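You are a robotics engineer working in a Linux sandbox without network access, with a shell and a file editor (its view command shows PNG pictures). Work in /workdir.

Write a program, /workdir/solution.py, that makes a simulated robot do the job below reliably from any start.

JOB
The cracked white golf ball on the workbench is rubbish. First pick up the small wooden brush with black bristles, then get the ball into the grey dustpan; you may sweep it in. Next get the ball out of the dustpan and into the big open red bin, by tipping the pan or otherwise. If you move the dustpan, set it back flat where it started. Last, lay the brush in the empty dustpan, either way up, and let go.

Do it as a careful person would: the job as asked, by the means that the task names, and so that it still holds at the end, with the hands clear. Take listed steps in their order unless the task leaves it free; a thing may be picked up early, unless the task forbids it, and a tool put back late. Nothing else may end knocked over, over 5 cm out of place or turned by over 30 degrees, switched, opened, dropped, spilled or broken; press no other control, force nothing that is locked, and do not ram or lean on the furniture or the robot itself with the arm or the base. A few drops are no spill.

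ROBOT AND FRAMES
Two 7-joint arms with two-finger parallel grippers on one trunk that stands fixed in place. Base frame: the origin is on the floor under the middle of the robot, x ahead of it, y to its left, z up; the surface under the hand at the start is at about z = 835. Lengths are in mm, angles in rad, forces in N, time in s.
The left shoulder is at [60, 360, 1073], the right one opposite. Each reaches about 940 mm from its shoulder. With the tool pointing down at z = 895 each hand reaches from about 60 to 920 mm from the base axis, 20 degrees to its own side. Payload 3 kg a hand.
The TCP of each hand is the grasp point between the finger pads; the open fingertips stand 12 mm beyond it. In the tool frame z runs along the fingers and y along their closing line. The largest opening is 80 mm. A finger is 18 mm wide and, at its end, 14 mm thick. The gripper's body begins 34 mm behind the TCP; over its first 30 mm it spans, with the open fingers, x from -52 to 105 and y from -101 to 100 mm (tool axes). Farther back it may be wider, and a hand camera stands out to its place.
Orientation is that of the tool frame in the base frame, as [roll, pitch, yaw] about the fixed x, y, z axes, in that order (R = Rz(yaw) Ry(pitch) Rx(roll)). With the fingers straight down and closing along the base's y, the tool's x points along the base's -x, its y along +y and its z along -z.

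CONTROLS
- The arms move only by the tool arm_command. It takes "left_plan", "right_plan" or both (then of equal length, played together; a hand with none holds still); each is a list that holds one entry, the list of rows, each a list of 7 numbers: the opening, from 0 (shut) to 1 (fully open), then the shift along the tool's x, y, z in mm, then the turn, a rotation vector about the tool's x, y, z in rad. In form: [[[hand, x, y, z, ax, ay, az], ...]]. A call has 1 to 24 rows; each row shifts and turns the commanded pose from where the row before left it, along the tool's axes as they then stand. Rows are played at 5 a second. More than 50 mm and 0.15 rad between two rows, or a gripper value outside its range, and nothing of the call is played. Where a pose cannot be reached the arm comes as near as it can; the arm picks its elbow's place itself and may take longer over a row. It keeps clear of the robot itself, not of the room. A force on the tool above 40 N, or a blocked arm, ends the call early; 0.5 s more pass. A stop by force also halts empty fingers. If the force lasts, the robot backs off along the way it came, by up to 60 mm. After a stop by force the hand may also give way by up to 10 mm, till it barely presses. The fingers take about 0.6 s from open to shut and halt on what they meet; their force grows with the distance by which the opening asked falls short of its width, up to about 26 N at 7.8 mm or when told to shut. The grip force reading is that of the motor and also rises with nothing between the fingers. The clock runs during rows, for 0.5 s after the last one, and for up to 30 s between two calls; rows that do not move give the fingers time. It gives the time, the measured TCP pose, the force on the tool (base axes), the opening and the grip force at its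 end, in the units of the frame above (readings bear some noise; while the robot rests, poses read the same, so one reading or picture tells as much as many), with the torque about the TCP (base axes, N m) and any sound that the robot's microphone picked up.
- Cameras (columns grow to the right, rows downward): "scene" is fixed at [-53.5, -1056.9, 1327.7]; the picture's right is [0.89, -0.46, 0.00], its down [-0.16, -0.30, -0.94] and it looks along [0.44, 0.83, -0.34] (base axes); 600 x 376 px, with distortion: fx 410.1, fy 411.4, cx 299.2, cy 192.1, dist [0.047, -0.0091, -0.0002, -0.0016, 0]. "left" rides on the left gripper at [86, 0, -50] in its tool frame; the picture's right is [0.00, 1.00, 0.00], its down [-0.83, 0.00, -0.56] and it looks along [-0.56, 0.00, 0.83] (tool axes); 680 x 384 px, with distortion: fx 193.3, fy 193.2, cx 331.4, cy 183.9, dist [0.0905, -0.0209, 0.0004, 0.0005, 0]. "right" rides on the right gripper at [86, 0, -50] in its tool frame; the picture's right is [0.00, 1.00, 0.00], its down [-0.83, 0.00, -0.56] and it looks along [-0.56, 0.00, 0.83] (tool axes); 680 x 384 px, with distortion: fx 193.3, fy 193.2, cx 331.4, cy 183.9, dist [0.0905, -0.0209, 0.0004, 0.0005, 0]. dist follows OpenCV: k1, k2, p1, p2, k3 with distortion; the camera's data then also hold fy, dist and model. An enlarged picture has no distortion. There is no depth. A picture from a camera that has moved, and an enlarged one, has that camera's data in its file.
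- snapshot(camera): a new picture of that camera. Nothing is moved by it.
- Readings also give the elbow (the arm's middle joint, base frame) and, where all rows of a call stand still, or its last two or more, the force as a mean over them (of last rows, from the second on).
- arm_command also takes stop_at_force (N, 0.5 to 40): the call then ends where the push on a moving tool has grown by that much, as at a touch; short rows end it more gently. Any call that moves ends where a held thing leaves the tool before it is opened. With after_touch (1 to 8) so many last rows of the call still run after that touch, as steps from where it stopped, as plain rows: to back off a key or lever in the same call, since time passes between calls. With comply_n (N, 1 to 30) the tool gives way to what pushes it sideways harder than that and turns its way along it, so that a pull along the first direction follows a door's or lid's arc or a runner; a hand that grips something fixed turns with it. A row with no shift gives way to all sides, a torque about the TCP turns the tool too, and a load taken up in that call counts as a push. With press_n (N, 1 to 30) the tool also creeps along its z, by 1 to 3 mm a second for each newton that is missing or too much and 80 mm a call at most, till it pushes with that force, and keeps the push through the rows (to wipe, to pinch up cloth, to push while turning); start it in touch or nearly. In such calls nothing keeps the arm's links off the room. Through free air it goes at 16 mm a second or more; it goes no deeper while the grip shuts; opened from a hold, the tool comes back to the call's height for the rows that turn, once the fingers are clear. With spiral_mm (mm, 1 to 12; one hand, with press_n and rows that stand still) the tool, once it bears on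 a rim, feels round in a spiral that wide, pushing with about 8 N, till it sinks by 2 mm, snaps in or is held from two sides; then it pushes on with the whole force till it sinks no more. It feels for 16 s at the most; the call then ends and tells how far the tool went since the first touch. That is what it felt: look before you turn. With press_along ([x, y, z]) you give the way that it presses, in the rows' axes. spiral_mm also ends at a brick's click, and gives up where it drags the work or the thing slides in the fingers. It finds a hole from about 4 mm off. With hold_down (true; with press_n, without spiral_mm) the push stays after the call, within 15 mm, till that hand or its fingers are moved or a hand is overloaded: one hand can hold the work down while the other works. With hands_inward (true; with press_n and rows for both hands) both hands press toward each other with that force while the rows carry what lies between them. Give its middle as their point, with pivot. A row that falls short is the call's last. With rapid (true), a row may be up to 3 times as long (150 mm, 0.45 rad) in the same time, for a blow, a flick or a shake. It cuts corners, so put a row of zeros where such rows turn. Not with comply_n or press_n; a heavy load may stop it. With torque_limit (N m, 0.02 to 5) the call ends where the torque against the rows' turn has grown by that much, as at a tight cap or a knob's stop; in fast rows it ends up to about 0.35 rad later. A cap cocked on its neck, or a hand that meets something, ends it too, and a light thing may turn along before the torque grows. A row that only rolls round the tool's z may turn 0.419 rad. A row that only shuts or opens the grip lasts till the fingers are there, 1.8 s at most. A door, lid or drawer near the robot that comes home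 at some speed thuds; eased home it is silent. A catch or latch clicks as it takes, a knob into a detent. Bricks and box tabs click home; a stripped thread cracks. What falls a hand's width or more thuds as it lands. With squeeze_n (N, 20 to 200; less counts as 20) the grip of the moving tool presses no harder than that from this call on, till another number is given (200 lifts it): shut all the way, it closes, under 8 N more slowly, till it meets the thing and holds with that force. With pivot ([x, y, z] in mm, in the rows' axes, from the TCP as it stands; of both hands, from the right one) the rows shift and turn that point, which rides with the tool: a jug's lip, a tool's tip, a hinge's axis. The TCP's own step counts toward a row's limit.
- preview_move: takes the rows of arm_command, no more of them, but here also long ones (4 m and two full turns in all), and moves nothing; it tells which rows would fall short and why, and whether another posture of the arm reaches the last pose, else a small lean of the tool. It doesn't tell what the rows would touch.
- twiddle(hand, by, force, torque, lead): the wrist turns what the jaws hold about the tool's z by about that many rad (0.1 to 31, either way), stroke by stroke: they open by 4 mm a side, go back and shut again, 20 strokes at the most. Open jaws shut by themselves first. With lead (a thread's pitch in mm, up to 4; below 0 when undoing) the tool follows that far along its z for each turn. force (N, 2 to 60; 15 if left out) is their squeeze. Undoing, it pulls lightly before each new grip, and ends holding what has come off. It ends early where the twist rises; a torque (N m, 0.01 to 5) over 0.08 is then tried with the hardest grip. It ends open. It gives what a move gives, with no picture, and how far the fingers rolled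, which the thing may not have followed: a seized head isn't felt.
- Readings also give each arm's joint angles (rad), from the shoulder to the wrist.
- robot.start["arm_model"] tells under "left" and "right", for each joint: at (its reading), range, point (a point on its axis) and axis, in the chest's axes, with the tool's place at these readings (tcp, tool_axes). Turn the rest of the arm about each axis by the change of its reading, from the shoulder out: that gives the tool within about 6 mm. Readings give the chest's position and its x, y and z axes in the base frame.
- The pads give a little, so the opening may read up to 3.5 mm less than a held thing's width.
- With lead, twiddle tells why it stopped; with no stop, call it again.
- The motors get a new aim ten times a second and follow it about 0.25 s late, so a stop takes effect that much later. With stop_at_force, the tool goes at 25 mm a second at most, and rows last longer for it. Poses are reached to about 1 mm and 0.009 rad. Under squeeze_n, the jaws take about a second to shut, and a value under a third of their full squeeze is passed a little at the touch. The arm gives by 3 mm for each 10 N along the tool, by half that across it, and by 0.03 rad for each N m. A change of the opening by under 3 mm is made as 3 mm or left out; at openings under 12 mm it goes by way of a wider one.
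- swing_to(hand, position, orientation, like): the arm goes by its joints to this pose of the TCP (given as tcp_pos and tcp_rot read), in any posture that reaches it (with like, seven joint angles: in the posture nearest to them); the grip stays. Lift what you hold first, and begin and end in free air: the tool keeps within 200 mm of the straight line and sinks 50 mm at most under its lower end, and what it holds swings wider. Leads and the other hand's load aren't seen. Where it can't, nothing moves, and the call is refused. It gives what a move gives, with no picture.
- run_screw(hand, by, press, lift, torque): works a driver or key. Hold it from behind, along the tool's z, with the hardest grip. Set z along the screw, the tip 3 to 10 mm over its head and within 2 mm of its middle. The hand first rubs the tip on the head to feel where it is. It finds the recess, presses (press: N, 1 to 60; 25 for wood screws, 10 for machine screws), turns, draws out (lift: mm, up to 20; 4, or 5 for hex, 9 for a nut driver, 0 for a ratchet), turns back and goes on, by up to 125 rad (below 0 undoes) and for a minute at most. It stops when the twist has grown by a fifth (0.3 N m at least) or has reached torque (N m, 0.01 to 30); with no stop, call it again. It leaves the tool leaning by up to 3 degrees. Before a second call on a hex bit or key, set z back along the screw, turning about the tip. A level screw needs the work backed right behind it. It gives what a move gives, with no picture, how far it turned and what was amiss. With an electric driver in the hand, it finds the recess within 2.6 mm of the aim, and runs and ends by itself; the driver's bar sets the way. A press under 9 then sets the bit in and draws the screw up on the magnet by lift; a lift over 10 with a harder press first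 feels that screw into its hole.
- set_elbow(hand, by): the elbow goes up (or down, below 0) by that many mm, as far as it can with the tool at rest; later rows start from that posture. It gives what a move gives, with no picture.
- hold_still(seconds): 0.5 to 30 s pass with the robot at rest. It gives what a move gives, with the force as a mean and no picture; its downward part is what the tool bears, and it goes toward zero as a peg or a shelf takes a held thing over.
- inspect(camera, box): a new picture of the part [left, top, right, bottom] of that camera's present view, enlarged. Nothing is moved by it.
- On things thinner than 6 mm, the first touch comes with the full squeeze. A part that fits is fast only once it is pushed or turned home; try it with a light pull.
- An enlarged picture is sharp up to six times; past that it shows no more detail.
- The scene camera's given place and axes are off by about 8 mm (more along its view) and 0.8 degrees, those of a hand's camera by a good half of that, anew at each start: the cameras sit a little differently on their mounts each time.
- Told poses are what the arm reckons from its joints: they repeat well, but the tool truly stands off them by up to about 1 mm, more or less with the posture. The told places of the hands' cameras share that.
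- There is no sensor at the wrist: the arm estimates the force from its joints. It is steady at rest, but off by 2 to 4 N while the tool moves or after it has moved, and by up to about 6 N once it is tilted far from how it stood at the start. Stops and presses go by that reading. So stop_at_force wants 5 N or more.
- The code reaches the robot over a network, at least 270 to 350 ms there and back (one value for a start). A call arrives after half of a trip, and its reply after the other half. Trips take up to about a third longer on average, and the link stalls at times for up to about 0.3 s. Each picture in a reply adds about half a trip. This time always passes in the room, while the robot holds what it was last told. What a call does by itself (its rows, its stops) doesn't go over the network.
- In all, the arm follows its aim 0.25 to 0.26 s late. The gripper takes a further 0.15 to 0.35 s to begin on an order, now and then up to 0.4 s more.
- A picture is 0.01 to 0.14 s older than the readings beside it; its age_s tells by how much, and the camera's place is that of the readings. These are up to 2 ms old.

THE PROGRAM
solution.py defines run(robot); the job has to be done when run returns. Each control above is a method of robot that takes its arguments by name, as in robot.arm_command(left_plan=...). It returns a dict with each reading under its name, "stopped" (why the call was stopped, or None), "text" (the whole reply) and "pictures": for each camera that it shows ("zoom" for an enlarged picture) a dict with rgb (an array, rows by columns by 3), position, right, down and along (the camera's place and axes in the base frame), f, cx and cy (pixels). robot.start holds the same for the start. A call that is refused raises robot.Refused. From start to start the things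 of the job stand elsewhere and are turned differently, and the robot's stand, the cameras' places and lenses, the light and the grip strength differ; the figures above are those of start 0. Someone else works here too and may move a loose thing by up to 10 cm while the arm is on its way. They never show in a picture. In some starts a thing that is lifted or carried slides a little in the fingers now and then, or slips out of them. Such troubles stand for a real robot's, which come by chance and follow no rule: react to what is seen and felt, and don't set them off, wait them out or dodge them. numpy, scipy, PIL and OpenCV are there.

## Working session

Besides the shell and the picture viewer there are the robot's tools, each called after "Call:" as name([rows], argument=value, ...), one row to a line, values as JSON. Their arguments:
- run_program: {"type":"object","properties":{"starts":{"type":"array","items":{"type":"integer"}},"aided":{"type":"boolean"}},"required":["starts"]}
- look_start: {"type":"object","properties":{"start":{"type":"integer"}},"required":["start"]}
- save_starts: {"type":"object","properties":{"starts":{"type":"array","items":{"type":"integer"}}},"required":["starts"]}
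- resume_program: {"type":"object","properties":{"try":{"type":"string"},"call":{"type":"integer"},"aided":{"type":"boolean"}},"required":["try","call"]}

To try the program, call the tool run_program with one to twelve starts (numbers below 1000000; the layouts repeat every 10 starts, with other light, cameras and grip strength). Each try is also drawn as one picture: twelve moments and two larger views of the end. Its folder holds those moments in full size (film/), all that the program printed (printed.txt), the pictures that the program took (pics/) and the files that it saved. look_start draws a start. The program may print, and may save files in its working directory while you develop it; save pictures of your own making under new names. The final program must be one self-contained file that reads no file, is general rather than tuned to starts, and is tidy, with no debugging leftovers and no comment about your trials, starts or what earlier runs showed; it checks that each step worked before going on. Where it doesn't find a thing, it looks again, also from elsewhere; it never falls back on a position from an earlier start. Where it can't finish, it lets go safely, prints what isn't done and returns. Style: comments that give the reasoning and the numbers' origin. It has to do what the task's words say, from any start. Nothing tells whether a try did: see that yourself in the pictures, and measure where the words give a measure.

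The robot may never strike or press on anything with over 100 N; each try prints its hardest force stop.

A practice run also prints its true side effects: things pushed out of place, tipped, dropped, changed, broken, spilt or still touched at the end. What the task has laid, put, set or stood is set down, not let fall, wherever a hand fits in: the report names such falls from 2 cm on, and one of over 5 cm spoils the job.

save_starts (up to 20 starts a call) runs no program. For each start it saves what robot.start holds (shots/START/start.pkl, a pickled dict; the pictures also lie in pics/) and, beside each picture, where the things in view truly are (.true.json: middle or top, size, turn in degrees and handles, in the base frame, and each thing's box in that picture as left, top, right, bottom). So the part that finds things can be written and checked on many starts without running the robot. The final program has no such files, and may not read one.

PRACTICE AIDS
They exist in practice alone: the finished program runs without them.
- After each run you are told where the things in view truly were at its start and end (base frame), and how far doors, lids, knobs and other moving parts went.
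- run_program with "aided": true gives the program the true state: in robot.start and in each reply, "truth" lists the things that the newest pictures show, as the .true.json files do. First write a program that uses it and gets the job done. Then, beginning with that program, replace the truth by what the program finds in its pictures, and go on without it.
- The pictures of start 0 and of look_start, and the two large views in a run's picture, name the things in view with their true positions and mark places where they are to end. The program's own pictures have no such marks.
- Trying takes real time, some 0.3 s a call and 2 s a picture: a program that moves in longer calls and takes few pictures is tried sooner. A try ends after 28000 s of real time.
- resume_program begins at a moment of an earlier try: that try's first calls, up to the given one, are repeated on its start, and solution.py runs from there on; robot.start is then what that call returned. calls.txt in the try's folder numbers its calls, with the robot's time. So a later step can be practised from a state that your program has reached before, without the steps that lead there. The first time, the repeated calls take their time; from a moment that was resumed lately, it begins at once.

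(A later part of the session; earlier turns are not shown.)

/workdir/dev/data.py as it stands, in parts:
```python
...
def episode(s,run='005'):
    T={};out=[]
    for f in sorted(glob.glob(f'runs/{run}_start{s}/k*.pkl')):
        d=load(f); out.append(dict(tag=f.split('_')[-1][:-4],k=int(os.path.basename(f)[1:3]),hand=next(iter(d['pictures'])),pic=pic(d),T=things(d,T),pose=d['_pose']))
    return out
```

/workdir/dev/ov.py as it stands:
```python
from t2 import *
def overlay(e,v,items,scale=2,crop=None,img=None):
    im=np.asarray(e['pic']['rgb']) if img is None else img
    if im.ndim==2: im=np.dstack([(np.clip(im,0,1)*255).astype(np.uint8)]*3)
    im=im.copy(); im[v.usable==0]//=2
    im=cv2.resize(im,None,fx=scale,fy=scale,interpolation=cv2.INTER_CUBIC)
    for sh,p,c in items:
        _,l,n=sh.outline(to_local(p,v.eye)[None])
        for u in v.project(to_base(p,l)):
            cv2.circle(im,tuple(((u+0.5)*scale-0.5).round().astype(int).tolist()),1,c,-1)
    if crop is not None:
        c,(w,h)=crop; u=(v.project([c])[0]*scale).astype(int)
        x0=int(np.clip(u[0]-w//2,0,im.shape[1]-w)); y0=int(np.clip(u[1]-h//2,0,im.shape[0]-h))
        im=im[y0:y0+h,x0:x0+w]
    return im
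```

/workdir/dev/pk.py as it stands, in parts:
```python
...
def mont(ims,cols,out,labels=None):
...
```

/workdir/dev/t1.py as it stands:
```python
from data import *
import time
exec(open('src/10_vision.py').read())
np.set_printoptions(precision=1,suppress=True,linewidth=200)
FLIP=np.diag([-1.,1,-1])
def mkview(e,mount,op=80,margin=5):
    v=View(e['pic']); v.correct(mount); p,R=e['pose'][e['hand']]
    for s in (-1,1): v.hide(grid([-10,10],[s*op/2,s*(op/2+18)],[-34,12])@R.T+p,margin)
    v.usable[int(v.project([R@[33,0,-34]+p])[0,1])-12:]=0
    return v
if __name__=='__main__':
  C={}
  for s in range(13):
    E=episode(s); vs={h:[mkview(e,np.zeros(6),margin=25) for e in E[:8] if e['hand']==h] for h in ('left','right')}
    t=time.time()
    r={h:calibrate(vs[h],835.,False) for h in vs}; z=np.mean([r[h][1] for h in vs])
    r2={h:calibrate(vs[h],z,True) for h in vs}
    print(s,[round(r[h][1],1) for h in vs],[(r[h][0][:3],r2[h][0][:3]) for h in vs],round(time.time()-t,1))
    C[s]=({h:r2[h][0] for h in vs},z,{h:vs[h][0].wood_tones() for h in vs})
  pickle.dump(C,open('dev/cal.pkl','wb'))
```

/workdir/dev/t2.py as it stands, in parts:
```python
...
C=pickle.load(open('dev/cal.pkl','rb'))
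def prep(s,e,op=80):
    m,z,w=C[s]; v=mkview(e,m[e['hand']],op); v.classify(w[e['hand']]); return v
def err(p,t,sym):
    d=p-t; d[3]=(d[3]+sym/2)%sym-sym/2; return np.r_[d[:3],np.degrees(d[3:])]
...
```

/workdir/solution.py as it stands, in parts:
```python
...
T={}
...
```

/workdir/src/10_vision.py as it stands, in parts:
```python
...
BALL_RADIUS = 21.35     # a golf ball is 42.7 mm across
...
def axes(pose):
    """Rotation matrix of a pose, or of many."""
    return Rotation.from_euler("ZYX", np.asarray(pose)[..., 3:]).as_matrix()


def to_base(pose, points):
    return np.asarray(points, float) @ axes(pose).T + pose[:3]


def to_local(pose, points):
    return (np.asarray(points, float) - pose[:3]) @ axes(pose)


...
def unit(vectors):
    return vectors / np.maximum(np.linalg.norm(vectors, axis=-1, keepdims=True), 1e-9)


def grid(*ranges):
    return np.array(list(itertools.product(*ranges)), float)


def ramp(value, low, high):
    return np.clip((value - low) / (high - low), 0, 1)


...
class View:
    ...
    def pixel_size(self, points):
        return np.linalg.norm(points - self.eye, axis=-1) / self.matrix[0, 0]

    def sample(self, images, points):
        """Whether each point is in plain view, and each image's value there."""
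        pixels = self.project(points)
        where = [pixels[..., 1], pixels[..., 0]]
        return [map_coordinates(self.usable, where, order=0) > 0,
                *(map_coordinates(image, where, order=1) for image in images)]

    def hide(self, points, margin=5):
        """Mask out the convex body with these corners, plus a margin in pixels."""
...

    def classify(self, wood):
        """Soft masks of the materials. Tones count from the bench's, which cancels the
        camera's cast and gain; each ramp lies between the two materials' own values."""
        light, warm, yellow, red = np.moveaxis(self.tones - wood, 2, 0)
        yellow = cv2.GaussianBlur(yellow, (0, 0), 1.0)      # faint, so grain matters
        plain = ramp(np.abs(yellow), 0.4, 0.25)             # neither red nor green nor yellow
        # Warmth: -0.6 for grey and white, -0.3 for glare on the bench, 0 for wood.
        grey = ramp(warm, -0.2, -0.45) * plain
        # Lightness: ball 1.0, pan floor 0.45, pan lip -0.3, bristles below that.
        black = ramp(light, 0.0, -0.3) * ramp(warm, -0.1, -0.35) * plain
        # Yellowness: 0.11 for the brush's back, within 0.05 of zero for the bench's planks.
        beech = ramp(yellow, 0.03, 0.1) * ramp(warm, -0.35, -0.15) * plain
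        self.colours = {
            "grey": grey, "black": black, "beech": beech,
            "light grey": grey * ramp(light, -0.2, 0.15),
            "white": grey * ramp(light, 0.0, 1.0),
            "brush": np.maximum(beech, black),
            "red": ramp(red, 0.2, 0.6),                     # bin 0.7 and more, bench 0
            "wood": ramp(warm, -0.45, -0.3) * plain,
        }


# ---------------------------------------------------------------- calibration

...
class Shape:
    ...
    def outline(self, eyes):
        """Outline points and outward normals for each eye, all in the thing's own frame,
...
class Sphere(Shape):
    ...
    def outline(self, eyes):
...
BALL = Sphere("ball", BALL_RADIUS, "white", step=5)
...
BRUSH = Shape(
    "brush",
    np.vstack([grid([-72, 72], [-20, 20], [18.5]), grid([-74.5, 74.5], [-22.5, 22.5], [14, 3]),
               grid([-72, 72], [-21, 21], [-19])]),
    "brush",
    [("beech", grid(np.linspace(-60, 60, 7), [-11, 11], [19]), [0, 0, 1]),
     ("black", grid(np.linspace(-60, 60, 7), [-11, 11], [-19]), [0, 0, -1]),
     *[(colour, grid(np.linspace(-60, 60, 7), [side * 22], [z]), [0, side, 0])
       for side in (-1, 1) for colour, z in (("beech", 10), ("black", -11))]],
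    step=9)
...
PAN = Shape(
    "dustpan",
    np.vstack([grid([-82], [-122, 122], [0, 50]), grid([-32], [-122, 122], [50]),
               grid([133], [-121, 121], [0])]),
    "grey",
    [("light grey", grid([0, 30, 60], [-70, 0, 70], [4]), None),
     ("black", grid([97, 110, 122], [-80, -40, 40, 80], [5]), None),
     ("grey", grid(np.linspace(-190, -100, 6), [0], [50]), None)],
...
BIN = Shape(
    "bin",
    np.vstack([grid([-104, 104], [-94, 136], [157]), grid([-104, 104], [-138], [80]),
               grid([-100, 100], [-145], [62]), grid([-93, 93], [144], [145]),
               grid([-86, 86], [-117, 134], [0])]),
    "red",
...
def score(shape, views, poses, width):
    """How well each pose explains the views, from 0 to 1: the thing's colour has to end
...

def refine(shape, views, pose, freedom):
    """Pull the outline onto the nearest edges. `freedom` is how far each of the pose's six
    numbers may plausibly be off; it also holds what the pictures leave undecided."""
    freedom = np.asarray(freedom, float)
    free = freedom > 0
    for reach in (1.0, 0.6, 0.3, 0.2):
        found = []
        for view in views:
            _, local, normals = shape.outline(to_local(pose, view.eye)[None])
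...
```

View /workdir/v/a.png

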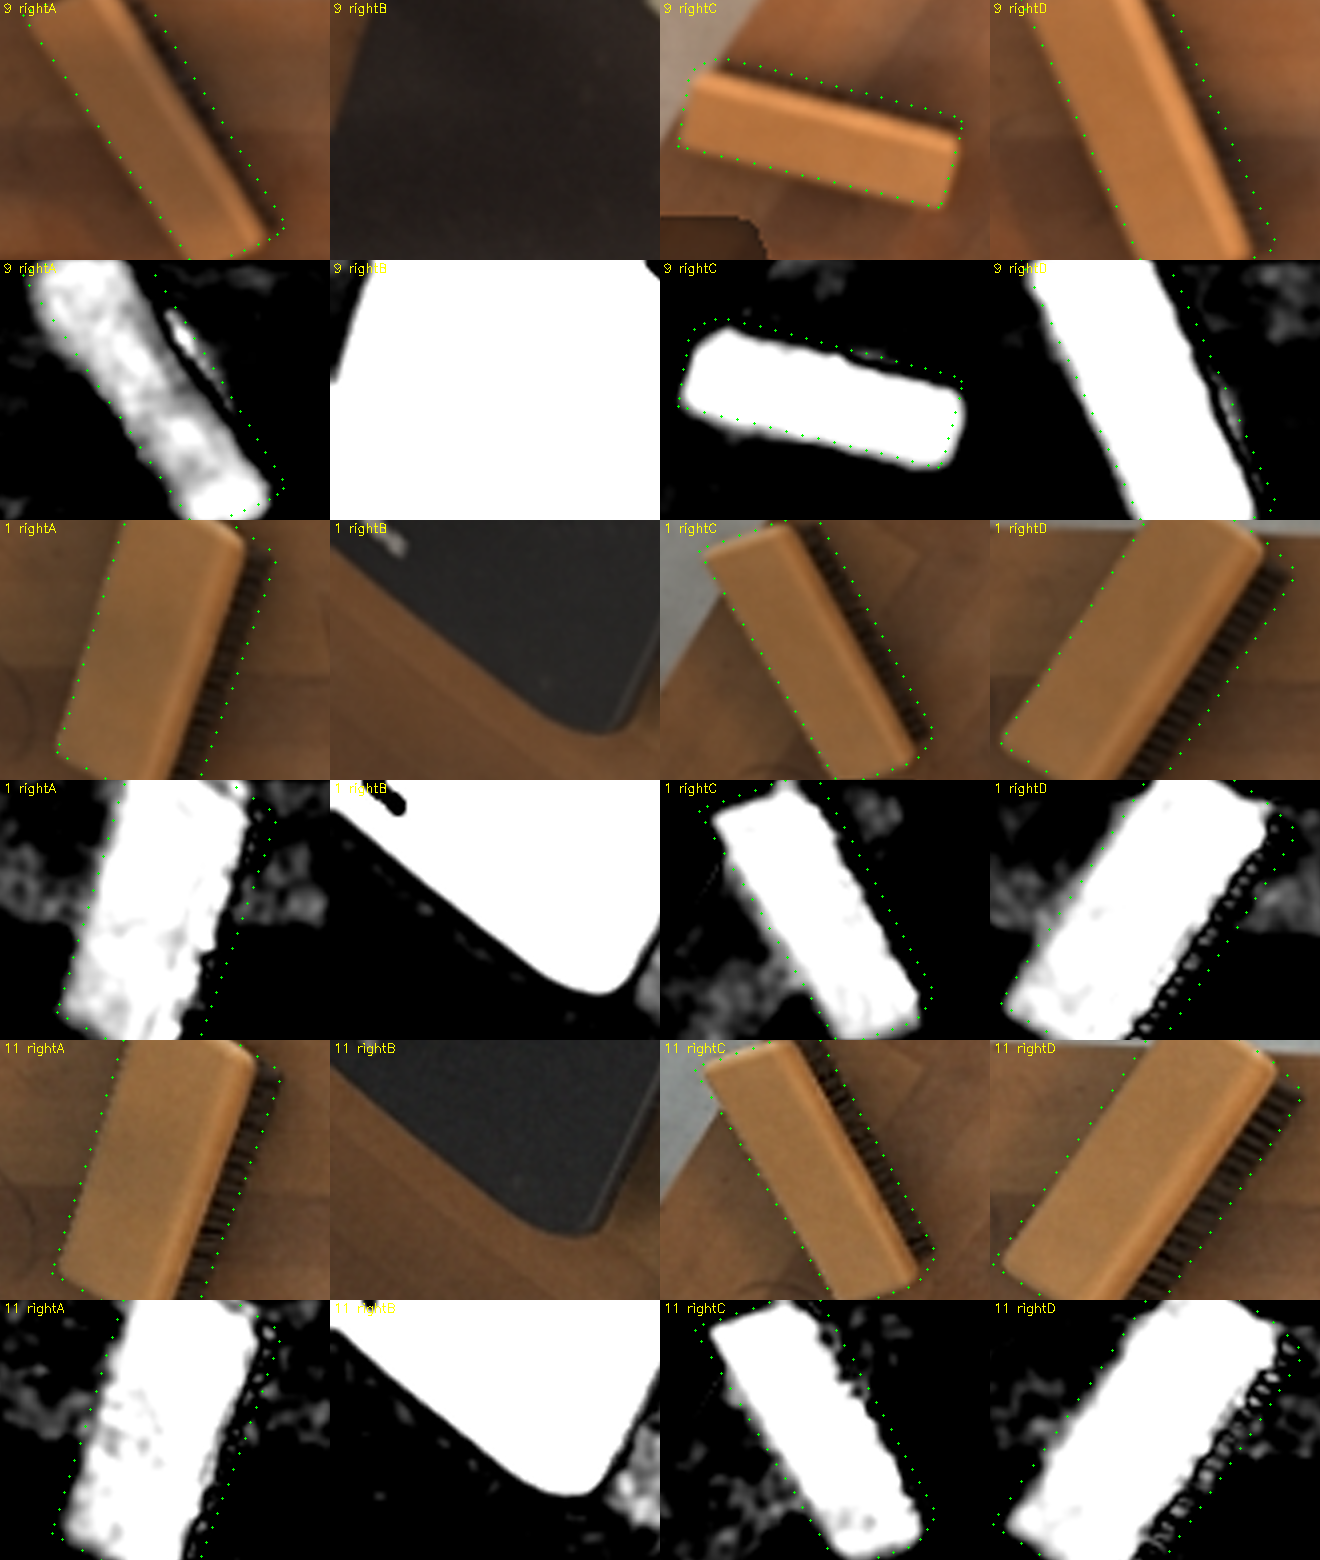

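```bash
cd /workdir; cat > dev/t3.py <<'EOF'
from ov import *
ims=[];lab=[]
for s in (9,):
    E=episode(s)
    for k in (0,2,4,5):
        e=E[k]; v=prep(s,e); T=e['T']
        it=[(sh,T[n],(0,255,0)) for sh,n in ((BRUSH,'brush'),(BALL,'ball'),(PAN,'pan'),(BIN,'bin')) if n in T]
        ims.append(overlay(e,v,it,1));lab.append(f"{s} {e['tag']}")
        c=v.colours
        ims.append(overlay(e,v,[],1,img=(np.dstack([c['white'],c['grey'],c['beech']])*255).astype(np.uint8)));lab.append(f"{s} {e['tag']}")
mont(ims,2,'v/a.png',lab)
print(C[9])
EOF
python dev/t3.py
```

```text
({'left': array([ 0.7,  5.5, -3.1, -0. ,  0. , -0. ]), 'right': array([ 0.5,  2.9,  1. , -0. ,  0. ,  0. ])}, np.float64(833.0140469351509), {'left': array([4.3, 0.8, 0. , 0.4], dtype=float32), 'right': array([ 4.3,  0.9, -0. ,  0.4], dtype=float32)})
```

View /workdir/v/a.png

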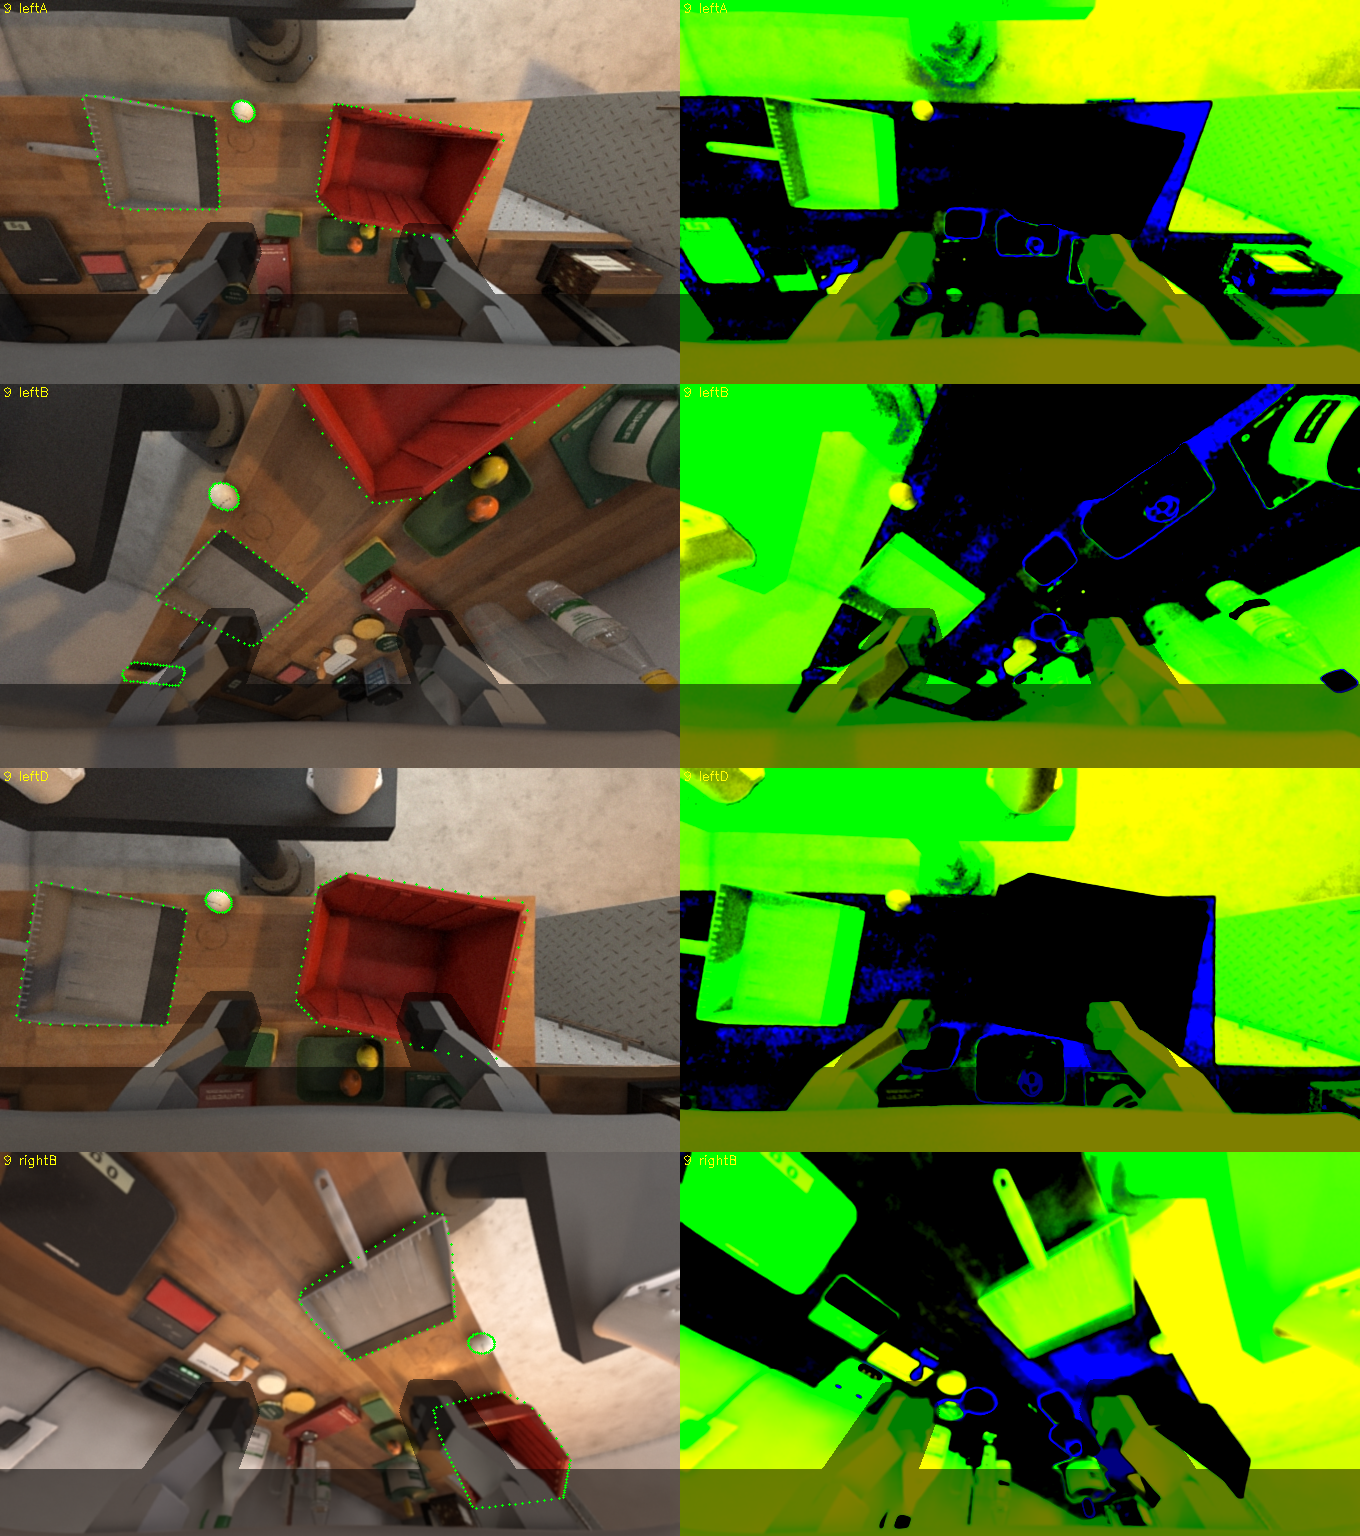

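```bash
cd /workdir; cat > dev/st2.py <<'EOF'
from ov import *
def localwood(v,wood,z,sig=70):
    rel=v.tones-wood
    m=((np.abs(rel[...,1])<0.3)&(np.abs(rel[...,2])<0.25)&(v.usable>0)).astype(np.float32)
    s=sig*v.matrix[0,0]/(v.eye[2]-z)/8
    a=cv2.resize(np.dstack([rel[...,:3]*m[...,None],m]),None,fx=1/8,fy=1/8,interpolation=cv2.INTER_AREA)
    a=cv2.GaussianBlur(a,(0,0),s)
    loc=cv2.resize(a[...,:3]/(a[...,3:]+0.05),m.shape[::-1])
    return rel[...,:3],rel[...,:3]-loc
S={}
def add(n,s,v,rel,pts):
    for j,r in enumerate(rel):
        seen,*f=v.sample(np.moveaxis(r,2,0),pts)
        if seen.sum()>4: S.setdefault((n,j),[]).append((s,np.array(f).T[seen]))
for s in range(13):
    E=episode(s); z=C[s][1]
    for e in E:
        if e['k']>9 and e['tag'] not in('ball',): continue
        if e['k']==9 and s in (5,6,11,12): continue
        v=prep(s,e); T=e['T']; rel=localwood(v,C[s][2][e['hand']],z)
        rel=[cv2.GaussianBlur(r,(0,0),0.7) for r in rel]
        if e['hand']=='right' and 'brush' in T and e['k']!=5:
            b=T['brush']; add('brush',s,v,rel,to_base(b,grid(np.linspace(-65,65,12),[-15,0,15],[19])))
            el=to_local(b,v.eye); sd=np.sign(el[1])
            if abs(el[1])-22>0.3*el[2]: add('bristle',s,v,rel,to_base(b,grid(np.linspace(-65,65,24),[21*sd],[-12,-8])))
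            if abs(el[1])-22>0.3*el[2]: add('brushside',s,v,rel,to_base(b,grid(np.linspace(-65,65,24),[23*sd],[9])))
            add('wood_b',s,v,rel,to_base(b,np.vstack([grid(np.linspace(-65,65,12),[-35*sd],[19]),grid(np.linspace(-65,65,12),[35*sd],[-19])])))
        if e['hand']=='left' and 'ball' in T:
            b=T['ball']; d=unit(v.eye-b[:3]); a=unit(np.cross(d,[1,0,0])); c=np.cross(d,a); t=np.linspace(0,6.28,24)[:,None]; ring=np.cos(t)*a+np.sin(t)*c
            add('ball_mid',s,v,rel,b[:3]+8*ring); add('ball_rim',s,v,rel,b[:3]+16*ring); add('ball_out',s,v,rel,b[:3]+27*ring)
        if 'pan' in T and e['k'] in (1,5,7,0):
            p=T['pan']; add('floor',s,v,rel,to_base(p,grid(np.linspace(-30,70,5),np.linspace(-80,80,5),[4]))); add('lip',s,v,rel,to_base(p,grid([100,120],np.linspace(-90,90,7),[4])))
np.set_printoptions(precision=2)
for (n,j),l in sorted(S.items(),key=lambda x:(x[0][1],x[0][0])):
    a=np.vstack([x for _,x in l]); print('loc' if j else 'glob',n.ljust(10),len(a),*[np.percentile(a[:,i],[2,10,50,90,98]) for i in range(3)])
pickle.dump(S,open('dev/S.pkl','wb'))
EOF
python dev/st2.py
```

```text
glob ball_mid   1738 [0.73 0.84 0.99 1.12 1.18] [-0.72 -0.68 -0.59 -0.45 -0.39] [-0.02 -0.    0.02  0.04  0.08]
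glob ball_out   1712 [-0.29 -0.19  0.03  0.29  0.46] [-0.41 -0.17 -0.01  0.11  0.18] [-0.06 -0.04  0.    0.05  0.07]
glob ball_rim   1728 [0.57 0.7  0.9  1.09 1.18] [-0.71 -0.67 -0.58 -0.36 -0.26] [-0.02 -0.01  0.02  0.04  0.07]
glob bristle    912 [-1.14 -1.03 -0.79 -0.49 -0.25] [-0.26 -0.15 -0.01  0.14  0.22] [-0.08 -0.05  0.    0.05  0.09]
glob brush      2196 [0.13 0.17 0.29 0.47 0.58] [-0.03  0.02  0.09  0.15  0.17] [0.06 0.09 0.11 0.14 0.16]
glob brushside  456 [-0.29 -0.22 -0.02  0.22  0.32] [-0.11 -0.02  0.18  0.29  0.32] [0.03 0.05 0.1  0.12 0.14]
glob floor      1281 [0.25 0.33 0.43 0.57 0.68] [-0.7  -0.66 -0.58 -0.55 -0.54] [-0.06 -0.05 -0.03 -0.02 -0.01]
glob lip        666 [-0.51 -0.42 -0.28 -0.14  0.02] [-0.68 -0.62 -0.55 -0.5  -0.35] [-0.05 -0.04 -0.01  0.01  0.02]
glob wood_b     1464 [-0.47 -0.35 -0.17  0.09  0.45] [-0.66 -0.21 -0.04  0.06  0.11] [-0.07 -0.05 -0.01  0.03  0.05]
loc ball_mid   1738 [0.61 0.76 0.85 0.95 1.02] [-0.71 -0.67 -0.59 -0.47 -0.41] [-0.02 -0.01  0.01  0.04  0.07]
loc ball_out   1712 [-0.4  -0.28 -0.09  0.12  0.24] [-0.4  -0.15 -0.02  0.1   0.16] [-0.07 -0.05 -0.    0.04  0.06]
loc ball_rim   1728 [0.49 0.6  0.76 0.93 1.03] [-0.72 -0.67 -0.58 -0.37 -0.28] [-0.03 -0.02  0.01  0.03  0.07]
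loc bristle    912 [-1.05 -0.94 -0.75 -0.52 -0.43] [-0.26 -0.18 -0.04  0.1   0.18] [-0.1  -0.07 -0.02  0.03  0.07]
loc brush      2196 [0.18 0.22 0.29 0.36 0.42] [-0.03  0.02  0.09  0.14  0.17] [0.04 0.06 0.09 0.13 0.14]
loc brushside  456 [-0.21 -0.15  0.04  0.21  0.26] [-0.1  -0.03  0.14  0.23  0.26] [0.01 0.03 0.07 0.1  0.11]
loc floor      1281 [0.11 0.2  0.33 0.43 0.49] [-0.67 -0.62 -0.54 -0.48 -0.46] [-0.07 -0.05 -0.03 -0.    0.01]
loc lip        666 [-0.58 -0.56 -0.5  -0.4  -0.2 ] [-0.64 -0.58 -0.49 -0.44 -0.38] [-0.09 -0.05 -0.01  0.01  0.02]
loc wood_b     1464 [-0.41 -0.33 -0.18 -0.02  0.44] [-0.7  -0.16 -0.05  0.04  0.09] [-0.08 -0.06 -0.03  0.01  0.02]
```

```bash
cd /workdir; python - <<'EOF'
import re
s=open('src/10_vision.py').read()
a=s.index('    def classify(self, wood):'); b=s.index('# ---------------------------------------------------------------- calibration')
s=s[:a]+'''    def classify(self, wood, bench):
        """Soft masks of the materials. Tones count from those of the wood nearby, which cancels
        the camera's cast and the lamps' colours; each ramp lies between two materials' values."""
        tones = self.tones - wood
        is_wood = (np.abs(tones[..., 1]) < 0.3) & (np.abs(tones[..., 2]) < 0.25) & (self.usable > 0)
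        sums = np.dstack([tones[..., :3] * is_wood[..., None], is_wood]).astype(np.float32)
        nearby = 70 * self.matrix[0, 0] / (self.eye[2] - bench)     # wider than the brush, in px
        sums = cv2.GaussianBlur(cv2.resize(sums, None, fx=1 / 8, fy=1 / 8, interpolation=cv2.INTER_AREA),
                                (0, 0), nearby / 8)
        tones[..., :3] -= cv2.resize(sums[..., :3] / (sums[..., 3:] + 0.05), is_wood.shape[::-1])
        light, warm, yellow, red = np.moveaxis(tones, 2, 0)
        yellow = cv2.GaussianBlur(yellow, (0, 0), 1.0)      # faint, so grain matters
        plain = ramp(np.abs(yellow), 0.4, 0.25)             # neither red nor green nor yellow
        # Warmth: -0.55 for grey and white, up to -0.3 where a warm lamp strikes them, 0 for wood.
        grey = ramp(warm, -0.15, -0.4) * plain
        # Lightness: ball 0.85, pan floor and brush back 0.3, pan lip -0.5, bristles -0.75.
        bristles = ramp(light, -0.3, -0.6) * plain
        # Yellowness: 0.09 for the brush's back, within 0.04 of zero for the bench's planks.
        beech = ramp(yellow + 0.2 * light, 0.01, 0.11) * ramp(warm, -0.35, -0.15) * plain
        self.colours = {
            "grey": grey, "beech": beech, "bristles": bristles,
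            "light grey": grey * ramp(light, -0.25, 0.1),
            "dark grey": grey * ramp(light, 0.0, -0.3),
            "white": grey * ramp(light, 0.0, 0.85),
            "brush": np.maximum(beech, bristles),
            "red": ramp(red, 0.2, 0.6),                     # bin 0.7 and more, bench 0
            "wood": ramp(warm, -0.45, -0.3) * plain,
        }


'''+s[b:]
s=s.replace('''("black", grid(np.linspace(-60, 60, 7), [-11, 11], [-19])''','''("bristles", grid(np.linspace(-60, 60, 7), [-11, 11], [-19])''').replace('("black", -11)','("bristles", -11)').replace('("black", grid([97','("dark grey", grid([97')
open('src/10_vision.py','w').write(s)
t=open('dev/t2.py').read().replace("v.classify(w[e['hand']])","v.classify(w[e['hand']],z)"); open('dev/t2.py','w').write(t)
EOF
python dev/t2.py
```

```text
0 z 835.0 bin [-1.3  1.6  0.   0.1] 0.9 2.0 | pan [-2.8 -0.2  0.   0.1] 0.94 6.0 | brush [ 1.1 -0.3  0.  -0.5] 0.76 4.3 | ball [-1.6 -0.3  0.4] 0.69 0.3
1 z 835.9 bin [0.7 2.5 0.9 0.1] 0.91 1.9 | pan [-1.1 -1.1  0.9  0. ] 0.95 5.3 | brush [ 2.3 -0.8  0.9 -0.4] 0.9 4.2 | ball [-0.   0.2  1.3] 0.67 0.2
2 z 834.8 bin [-0.5  3.2 -0.2 -0.1] 0.89 1.9 | pan [-2.2  0.2 -0.2 -0.1] 0.94 5.4 | brush [ 1.1 -3.4 -0.2  0.7] 0.75 4.2 | ball [-1.   0.1  0.1] 0.65 0.2
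3 z 833.9 bin [ 1.8  2.8 -1.1 -0.1] 0.93 1.8 | pan [-2.1  0.2 -1.1  0.1] 0.95 5.3 | brush [-0.5 -1.  -1.1  0.4] 0.89 4.3 | ball [-0.7  0.3 -0.8] 0.7 0.2
4 z 835.5 bin [-1.8  2.8  0.5  0.1] 0.91 2.1 | pan [-2.6  0.2  0.5 -0.2] 0.93 5.5 | brush [-1.3  0.4  0.5 -0.1] 0.75 4.2 | ball [-1.6  0.7  0.9] 0.61 0.2
5 z 835.4 bin [ 1.8  2.5  0.4 -0.3] 0.97 2.1 | pan [-0.3  1.4  0.4  0.3] 0.63 5.5 | brush [-0.4  0.6  0.4 -0.4] 0.85 4.2 | ball [-0.9  0.5  0.7] 0.67 0.2
6 z 835.4 bin [-0.2  1.7  0.4  0. ] 0.91 1.9 | pan [-2.   0.5  0.4 -0.4] 0.87 5.1 | brush [-0.7 -1.1  0.4  0.1] 0.74 4.1 | ball [-1.  -0.8  0.7] 0.63 0.2
7 z 835.3 bin [ 2.   2.   0.3 -0.2] 0.94 2.0 | pan [-1.5  0.7  0.3 -0.3] 0.88 5.3 | brush [0.4 0.7 0.3 0.4] 0.7 4.2 | ball [ 0.4 -0.4  0.6] 0.58 0.2
8 z 835.2 bin [ 1.2 -0.4  0.2  0.2] 0.81 1.9 | pan [-3.8  0.7  0.2 -0.1] 0.83 5.2 | brush [ 0.4 -0.5  0.2  0.7] 0.69 4.2 | ball [ 308.9 -114.7    0.6] 0.51 0.2
9 z 833.0 bin [ 0.9  2.8 -2.  -0. ] 0.94 1.9 | pan [ 1.1 -0.6 -2.   0.6] 0.66 5.5 | brush [ 2.7 -1.7 -2.  -0.5] 0.66 4.2 | ball [ 458.7 -203.9   -1.6] 0.51 0.2
10 z 836.4 bin [-2.3  3.9  1.4  0.3] 0.88 2.1 | pan [-3.3  0.4  1.4  0.2] 0.94 5.4 | brush [ 3.2 -1.3  1.4 -0.5] 0.74 4.1 | ball [-2.   1.6  1.7] 0.73 0.2
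11 z 834.7 bin [-0.2  1.7 -0.3 -0.2] 0.91 2.0 | pan [-1.9  0.2 -0.3  0. ] 0.95 5.3 | brush [ 1.2  2.  -0.3 -0.6] 0.92 4.1 | ball [-1.2  0.3  0.1] 0.59 0.2
12 z 835.0 bin [-1.2  2.4 -0.  -0.1] 0.89 2.0 | pan [-2.8  0.7 -0.   0. ] 0.94 5.4 | brush [ 1.2 -3.3 -0.   0.7] 0.75 4.2 | ball [-1.9  0.5  0.3] 0.64 0.2
```

```bash
cd /workdir; cat > dev/t3.py <<'EOF'
from ov import *
ims=[];lab=[]
for s,d in ((8,[308.9,-114.7]),(9,[458.7,-203.9])):
    E=episode(s); b=E[7]['T']['ball']; f=b.copy(); f[:2]+=d
    for p in (b,f):
      for k in range(8):
        e=E[k]; v=prep(s,e)
        ims.append(overlay(e,v,[(BALL,p,(0,255,0))],5,(p[:3],(170,170))));lab.append(f"{s} {e['tag']} {score(BALL,[v],p,1.5)[0]:.2f}")
mont(ims,8,'v/a.png',lab)
EOF
python dev/t3.py
```

```text
(no output)
```

View /workdir/v/a.png

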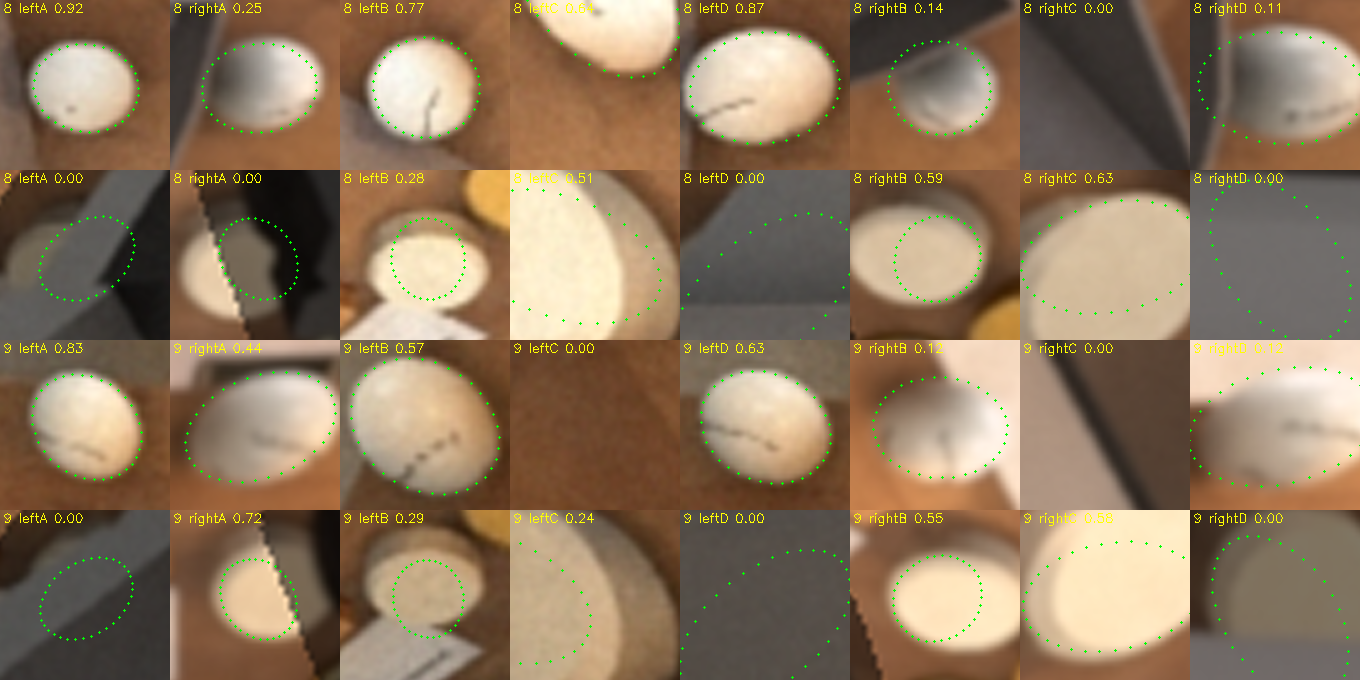

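```bash
cd /workdir; python - <<'EOF'
s=open('src/10_vision.py').read()
a=s.index('def refine(')
s=s[:a]+'''def edges(shape, views, pose, reach):
    """The picture's edges near the outline, as rows of: outline point (own frame), normal,
    distance of the edge along it, its noise. Also how many outline points are in view."""
    found, shown = [], 0
    for view in views:
        _, local, normals = shape.outline(to_local(pose, view.eye)[None])
        points, normals = to_base(pose, local), normals @ axes(pose).T
        pixel = view.pixel_size(points)
        offsets = np.maximum(reach, 3 * pixel)[:, None] * np.linspace(-1, 1, 25)
        line = points[:, None] + offsets[..., None] * normals[:, None]
        gap = pixel[:, None, None] * normals[:, None]
        seen, colour, *log = view.sample(
            [view.colours[shape.colour], *np.moveaxis(view.log, 2, 0)], [line - gap, line + gap])
        # The colour's end tells which edge is meant; the plain step in the picture is
        # sharper, and is all there is where a thing lies on its own kind of colour.
        step = np.linalg.norm([channel[0] - channel[1] for channel in log], axis=0)
        edge = colour[0] - colour[1] + 0.7 * np.tanh(step / 0.5)
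        peak = np.maximum(edge - 0.8 * edge.max(1, keepdims=True), 0) * (
            np.abs(np.arange(25) - edge.argmax(1)[:, None]) <= 4)
        shift = (peak * offsets).sum(1) / (peak.sum(1) + 1e-9)
        noise = np.maximum(0.7 * pixel, 0.5) + 0.15 * reach
        seen = seen.all((0, 2))
        shown += seen.sum()
        found.append(np.column_stack([local, normals, shift, noise])[seen & (edge.max(1) > 0.15)])
    return np.vstack(found), shown


def refine(shape, views, pose, freedom):
    """Pull the outline onto the nearest edges; gives the pose and its quality from 0 to 1.
    `freedom` is how far each of the pose's six numbers may plausibly be off; it also holds
    what the pictures leave undecided."""
    freedom = np.asarray(freedom, float)
    free = np.diag(freedom)[freedom > 0]
    for reach in np.array([1.3, 0.8, 0.4, 0.25]) * shape.step:
        found, _ = edges(shape, views, pose, reach)
        if len(found) < 8:
            return pose, 0.0
        local, normals, shift, noise = found[:, :3], found[:, 3:6], found[:, 6], found[:, 7]

        def misfit(change):
            moved = to_base(pose + change @ free, local) - to_base(pose, local)
            return np.r_[((moved * normals).sum(1) - shift) / noise, change]

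        pose = pose + least_squares(misfit, np.zeros(len(free)), loss="cauchy").x @ free
    # A look-alike of another size has the colour, but edges on only a part of the outline.
    found, shown = edges(shape, views, pose, 0.4 * shape.step)
    on_edge = (np.abs(found[:, 6]) < 1.3 * found[:, 7]).sum() / max(shown, 1)
    return pose, on_edge * np.sqrt(score(shape, views, pose, 0.3 * shape.step)[0])


def find(shape, views, places, attitudes, freedom, seeds=()):
    """Best pose and its quality among all places (x, y) and attitudes (z, yaw, pitch, roll)."""
    middles = np.column_stack([places, np.full(
        len(places), attitudes[:, 0].mean() + shape.corners[:, 2].mean())])
    seen, colour = np.array([view.sample([view.colours[shape.colour]], middles)
                             for view in views]).transpose(1, 0, 2)
    likely = (colour * seen).sum(0) / np.maximum(seen.sum(0), 1)
    places = places[np.argsort(-likely)[:min(800, (likely > 0.3).sum())]]
    starts = [np.array(seed, float) for seed in seeds]
    if len(places):
        poses = np.hstack([np.repeat(places, len(attitudes), 0), np.tile(attitudes, (len(places), 1))])
        scores = np.concatenate([score(shape, views, batch, shape.step)
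                                 for batch in np.array_split(poses, len(poses) // 2000 + 1)])
        for _ in range(6):      # the best few that differ, since near-symmetries score alike
            best = poses[scores.argmax()]
            starts.append(best)
            scores[(np.linalg.norm(poses[:, :3] - best[:3], axis=1) < 2.5 * shape.step)
                   & (np.cos(poses[:, 3:] - best[3:]).min(1) > 0.9)] = -1
    return max((refine(shape, views, start, freedom) for start in starts),
               key=lambda fit: fit[1], default=(None, 0.0))
'''
open('src/10_vision.py','w').write(s)
EOF
cat > dev/t4.py <<'EOF'
from t2 import *
from multiprocessing import Pool
def job(s):
    E=episode(s); z=C[s][1]; V=[prep(s,e) for e in E[:8]]; T=E[7]['T']; o=f"{s:2d}"
    for sh,n,st,att,fr,ex,sym in ((BIN,'bin',20,grid([z],np.arange(0,2*np.pi,0.26),[0],[0]),[15,15,0,0.2,0,0],200,2*np.pi),(PAN,'pan',16,grid([z],np.arange(0,2*np.pi,0.2),[0],[0]),[15,15,0,0.2,0,0],160,2*np.pi),
        (BRUSH,'brush',9,grid([z+19],np.arange(0,np.pi,0.15),[0],[0]),[10,10,0,0.2,0,0],110,np.pi),(BALL,'ball',6,grid([z+BALL_RADIUS],[0],[0],[0]),[10,10,0,0,0,0],45,7)):
        P=grid(np.arange(200,900,st),np.arange(-750,750,st))
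        p,q=find(sh,V,P,att,fr); p2,q2=find(sh,V,P[np.linalg.norm(P-T[n][:2],axis=1)>ex],att,fr)
        o+=f" | {n} {err(p,T[n],sym)[[0,1,3] if n!='ball' else [0,1]]} {q:.2f} neg {q2:.2f}"
    return o
if __name__=='__main__':
    with Pool(4) as p: print('\n'.join(p.map(job,range(13))))
EOF
nproc; time OMP_NUM_THREADS=1 python dev/t4.py
```

```text
2
 0 | bin [-1.3  1.6  0.1] 0.79 neg 0.06 | pan [-2.8 -0.2  0.1] 0.93 neg 0.22 | brush [ 1.1 -0.3 -0.5] 0.72 neg 0.14 | ball [-1.6 -0.3] 0.78 neg 0.25
 1 | bin [0.6 2.5 0.1] 0.82 neg 0.06 | pan [-1.1 -1.1  0. ] 0.95 neg 0.22 | brush [ 2.3 -0.8 -0.4] 0.87 neg 0.16 | ball [-0.   0.2] 0.77 neg 0.26
 2 | bin [-0.6  3.2 -0.1] 0.81 neg 0.04 | pan [-2.2  0.2 -0.1] 0.93 neg 0.24 | brush [ 1.1 -3.4  0.7] 0.77 neg 0.16 | ball [-1.  0.] 0.72 neg 0.27
 3 | bin [ 1.8  2.8 -0.1] 0.88 neg 0.13 | pan [-2.1  0.3  0.1] 0.94 neg 0.20 | brush [-0.5 -1.   0.4] 0.90 neg 0.19 | ball [-0.7  0.3] 0.72 neg 0.30
 4 | bin [-1.8  2.8  0.2] 0.84 neg 0.09 | pan [-2.6  0.2 -0.2] 0.93 neg 0.30 | brush [-1.3  0.4 -0.1] 0.81 neg 0.12 | ball [-1.6  0.7] 0.68 neg 0.29
 5 | bin [ 2.   2.6 -0.4] 0.89 neg 0.06 | pan [-0.3  1.4  0.3] 0.74 neg 0.24 | brush [-0.4  0.6 -0.4] 0.86 neg 0.26 | ball [-0.9  0.5] 0.77 neg 0.34
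 6 | bin [-0.2  1.8  0.1] 0.77 neg 0.05 | pan [-1.9  0.6 -0.5] 0.84 neg 0.25 | brush [-0.7 -1.1  0.1] 0.72 neg 0.14 | ball [-1.  -0.8] 0.71 neg 0.26
 7 | bin [ 2.   2.  -0.2] 0.89 neg 0.13 | pan [-1.5  0.7 -0.3] 0.85 neg 0.25 | brush [0.4 0.7 0.4] 0.76 neg 0.17 | ball [ 0.4 -0.4] 0.68 neg 0.28
 8 | bin [ 1.3 -0.4  0.2] 0.63 neg 0.11 | pan [-3.8  0.6 -0.1] 0.79 neg 0.23 | brush [ 0.4 -0.5  0.6] 0.68 neg 0.19 | ball [ 320.8 -133.3] 0.30 neg 0.30
 9 | bin [ 0.9  2.8 -0. ] 0.91 neg 0.08 | pan [ 1.1 -0.6  0.6] 0.69 neg 0.23 | brush [ 2.7 -1.7 -0.5] 0.67 neg 0.16 | ball [ 459.  -204.2] 0.33 neg 0.33
10 | bin [-2.3  3.9  0.3] 0.77 neg 0.06 | pan [-3.3  0.5  0.2] 0.94 neg 0.22 | brush [ 3.2 -1.3 -0.5] 0.64 neg 0.16 | ball [-2.   1.6] 0.81 neg 0.25
11 | bin [-0.3  1.7 -0.2] 0.82 neg 0.06 | pan [-1.9  0.2  0. ] 0.95 neg 0.23 | brush [ 1.3  1.9 -0.7] 0.89 neg 0.16 | ball [-1.2  0.3] 0.70 neg 0.24
12 | bin [-1.3  2.4 -0.1] 0.84 neg 0.05 | pan [-2.8  0.5  0.1] 0.94 neg 0.24 | brush [ 1.2 -3.3  0.7] 0.71 neg 0.17 | ball [-1.9  0.5] 0.73 neg 0.24
real	2m57.918s
user	5m9.575s
sys	0m21.469s
```

```bash
cd /workdir; python - <<'EOF'
s=open('src/10_vision.py').read()
s=s.replace("places = places[np.argsort(-likely)[:min(800, (likely > 0.3).sum())]]","places = places[np.argsort(-likely)[:min(15000 // len(attitudes), (likely > 0.3).sum())]]")
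s=s.replace("< 2.5 * shape.step)","< 25 + shape.step)")
open('src/10_vision.py','w').write(s)
EOF
cat > dev/t5.py <<'EOF'
from t2 import *
from multiprocessing import Pool
def near(c,r,st): 
    g=grid(np.arange(-r,r+1,st),np.arange(-r,r+1,st)); return g[np.linalg.norm(g,axis=1)<=r]+c[:2]+[1.3,-2.1]
def job(s):
    E=episode(s); z=C[s][1]; R={}
    cnt={}
    for e in E[8:]:
        tag=e['tag']; cnt[tag]=cnt.get(tag,0)+1; name=tag+str(cnt[tag]); T=e['T']
        held={'ballheldpan':41,'binheld':41,'binin':41,'brushpan':46,'binfree':60}.get(tag,80)
        m,z,w=C[s]; v=mkview(e,m[e['hand']],held); p,Q=e['pose'][e['hand']]
        if held==41: v.hide(BALL.corners*1.15+p)
        if held==46: v.hide(grid([-85,85],[-24,24],[-12,45])@Q.T+p)
        v.classify(w[e['hand']],z)
        if tag in('brush','brushat','brushfree'):
            h=z+19+(3.5 if tag=='brushfree' else 0)
            f,q=find(BRUSH,[v],near(T['brush'],130,9),grid([h],np.arange(0,np.pi,0.15),[0],[0]),[10,10,0,0.2,0,0]); R['brush@'+name]=np.r_[err(f,T['brush'],np.pi)[[0,1,3]],q]
        if tag in('ball','ballat','ballfree','ballpan','binfree','binball'):
            h=z+BALL_RADIUS+{'ballfree':3.5,'ballpan':3.5,'binfree':5.5,'binball':5.5}.get(tag,0)
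            f,q=find(BALL,[v],near(T['ball'],130,5),grid([h],[0],[0],[0]),[10,10,0,0,0,0]); R['ball@'+name]=np.r_[err(f,T['ball'],np.pi)[[0,1,3]],q] if f is not None else np.zeros(4)
        if tag in('ballheldpan','ballpan','brushpan','brushfree'):
            f,q=refine(PAN,[v],np.r_[T['pan'][:2]+[4,-3],z,T['pan'][3:]],[15,15,0,0.2,0,0]); R['pan@'+name]=np.r_[err(f,T['pan'],2*np.pi)[[0,1,3]],q]
        if tag in('binheld','binin','binball'):
            f,q=refine(BIN,[v],np.r_[T['bin'][:2]+[4,-3],z,T['bin'][3:]],[15,15,0,0.2,0,0]); R['bin@'+name]=np.r_[err(f,T['bin'],2*np.pi)[[0,1,3]],q]
    return R
if __name__=='__main__':
    with Pool(2) as p: R=p.map(job,range(13))
    pickle.dump(R,open('dev/R.pkl','wb'))
    for k in sorted(R[0]):
        a=np.array([r[k] for r in R]); d=np.hypot(a[:,0],a[:,1])
        print(k.ljust(18),'med',np.median(a[:,:3],0),'d',' '.join(f'{x:.1f}' for x in d),'| yaw max %.1f'%np.abs(a[:,2]).max(),'| q',' '.join(f'{x*100:.0f}' for x in a[:,3]))
EOF
time OMP_NUM_THREADS=1 python dev/t5.py
```

```text
multiprocessing.pool.RemoteTraceback: 
"""
Traceback (most recent call last):
  File "/workdir/dev/t5.py", line 17, in job
    f,q=find(BRUSH,[v],near(T['brush'],130,9),grid([h],np.arange(0,np.pi,0.15),[0],[0]),[10,10,0,0.2,0,0]); R['brush@'+name]=np.r_[err(f,T['brush'],np.pi)[[0,1,3]],q]
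                                                                                                                                   ~~~^^^^^^^^^^^^^^^^^^^^
  File "/workdir/dev/t2.py", line 7, in err
    d=p-t; d[3]=(d[3]+sym/2)%sym-sym/2; return np.r_[d[:3],np.degrees(d[3:])]
      ~^~
TypeError: unsupported operand type(s) for -: 'NoneType' and 'float'
"""

The above exception was the direct cause of the following exception:

Traceback (most recent call last):
  File "/workdir/dev/t5.py", line 27, in <module>
    with Pool(2) as p: R=p.map(job,range(13))
                         ~~~~~^^^^^^^^^^^^^^^
TypeError: unsupported operand type(s) for -: 'NoneType' and 'float'

real	0m13.313s
user	0m23.940s
sys	0m0.888s
```

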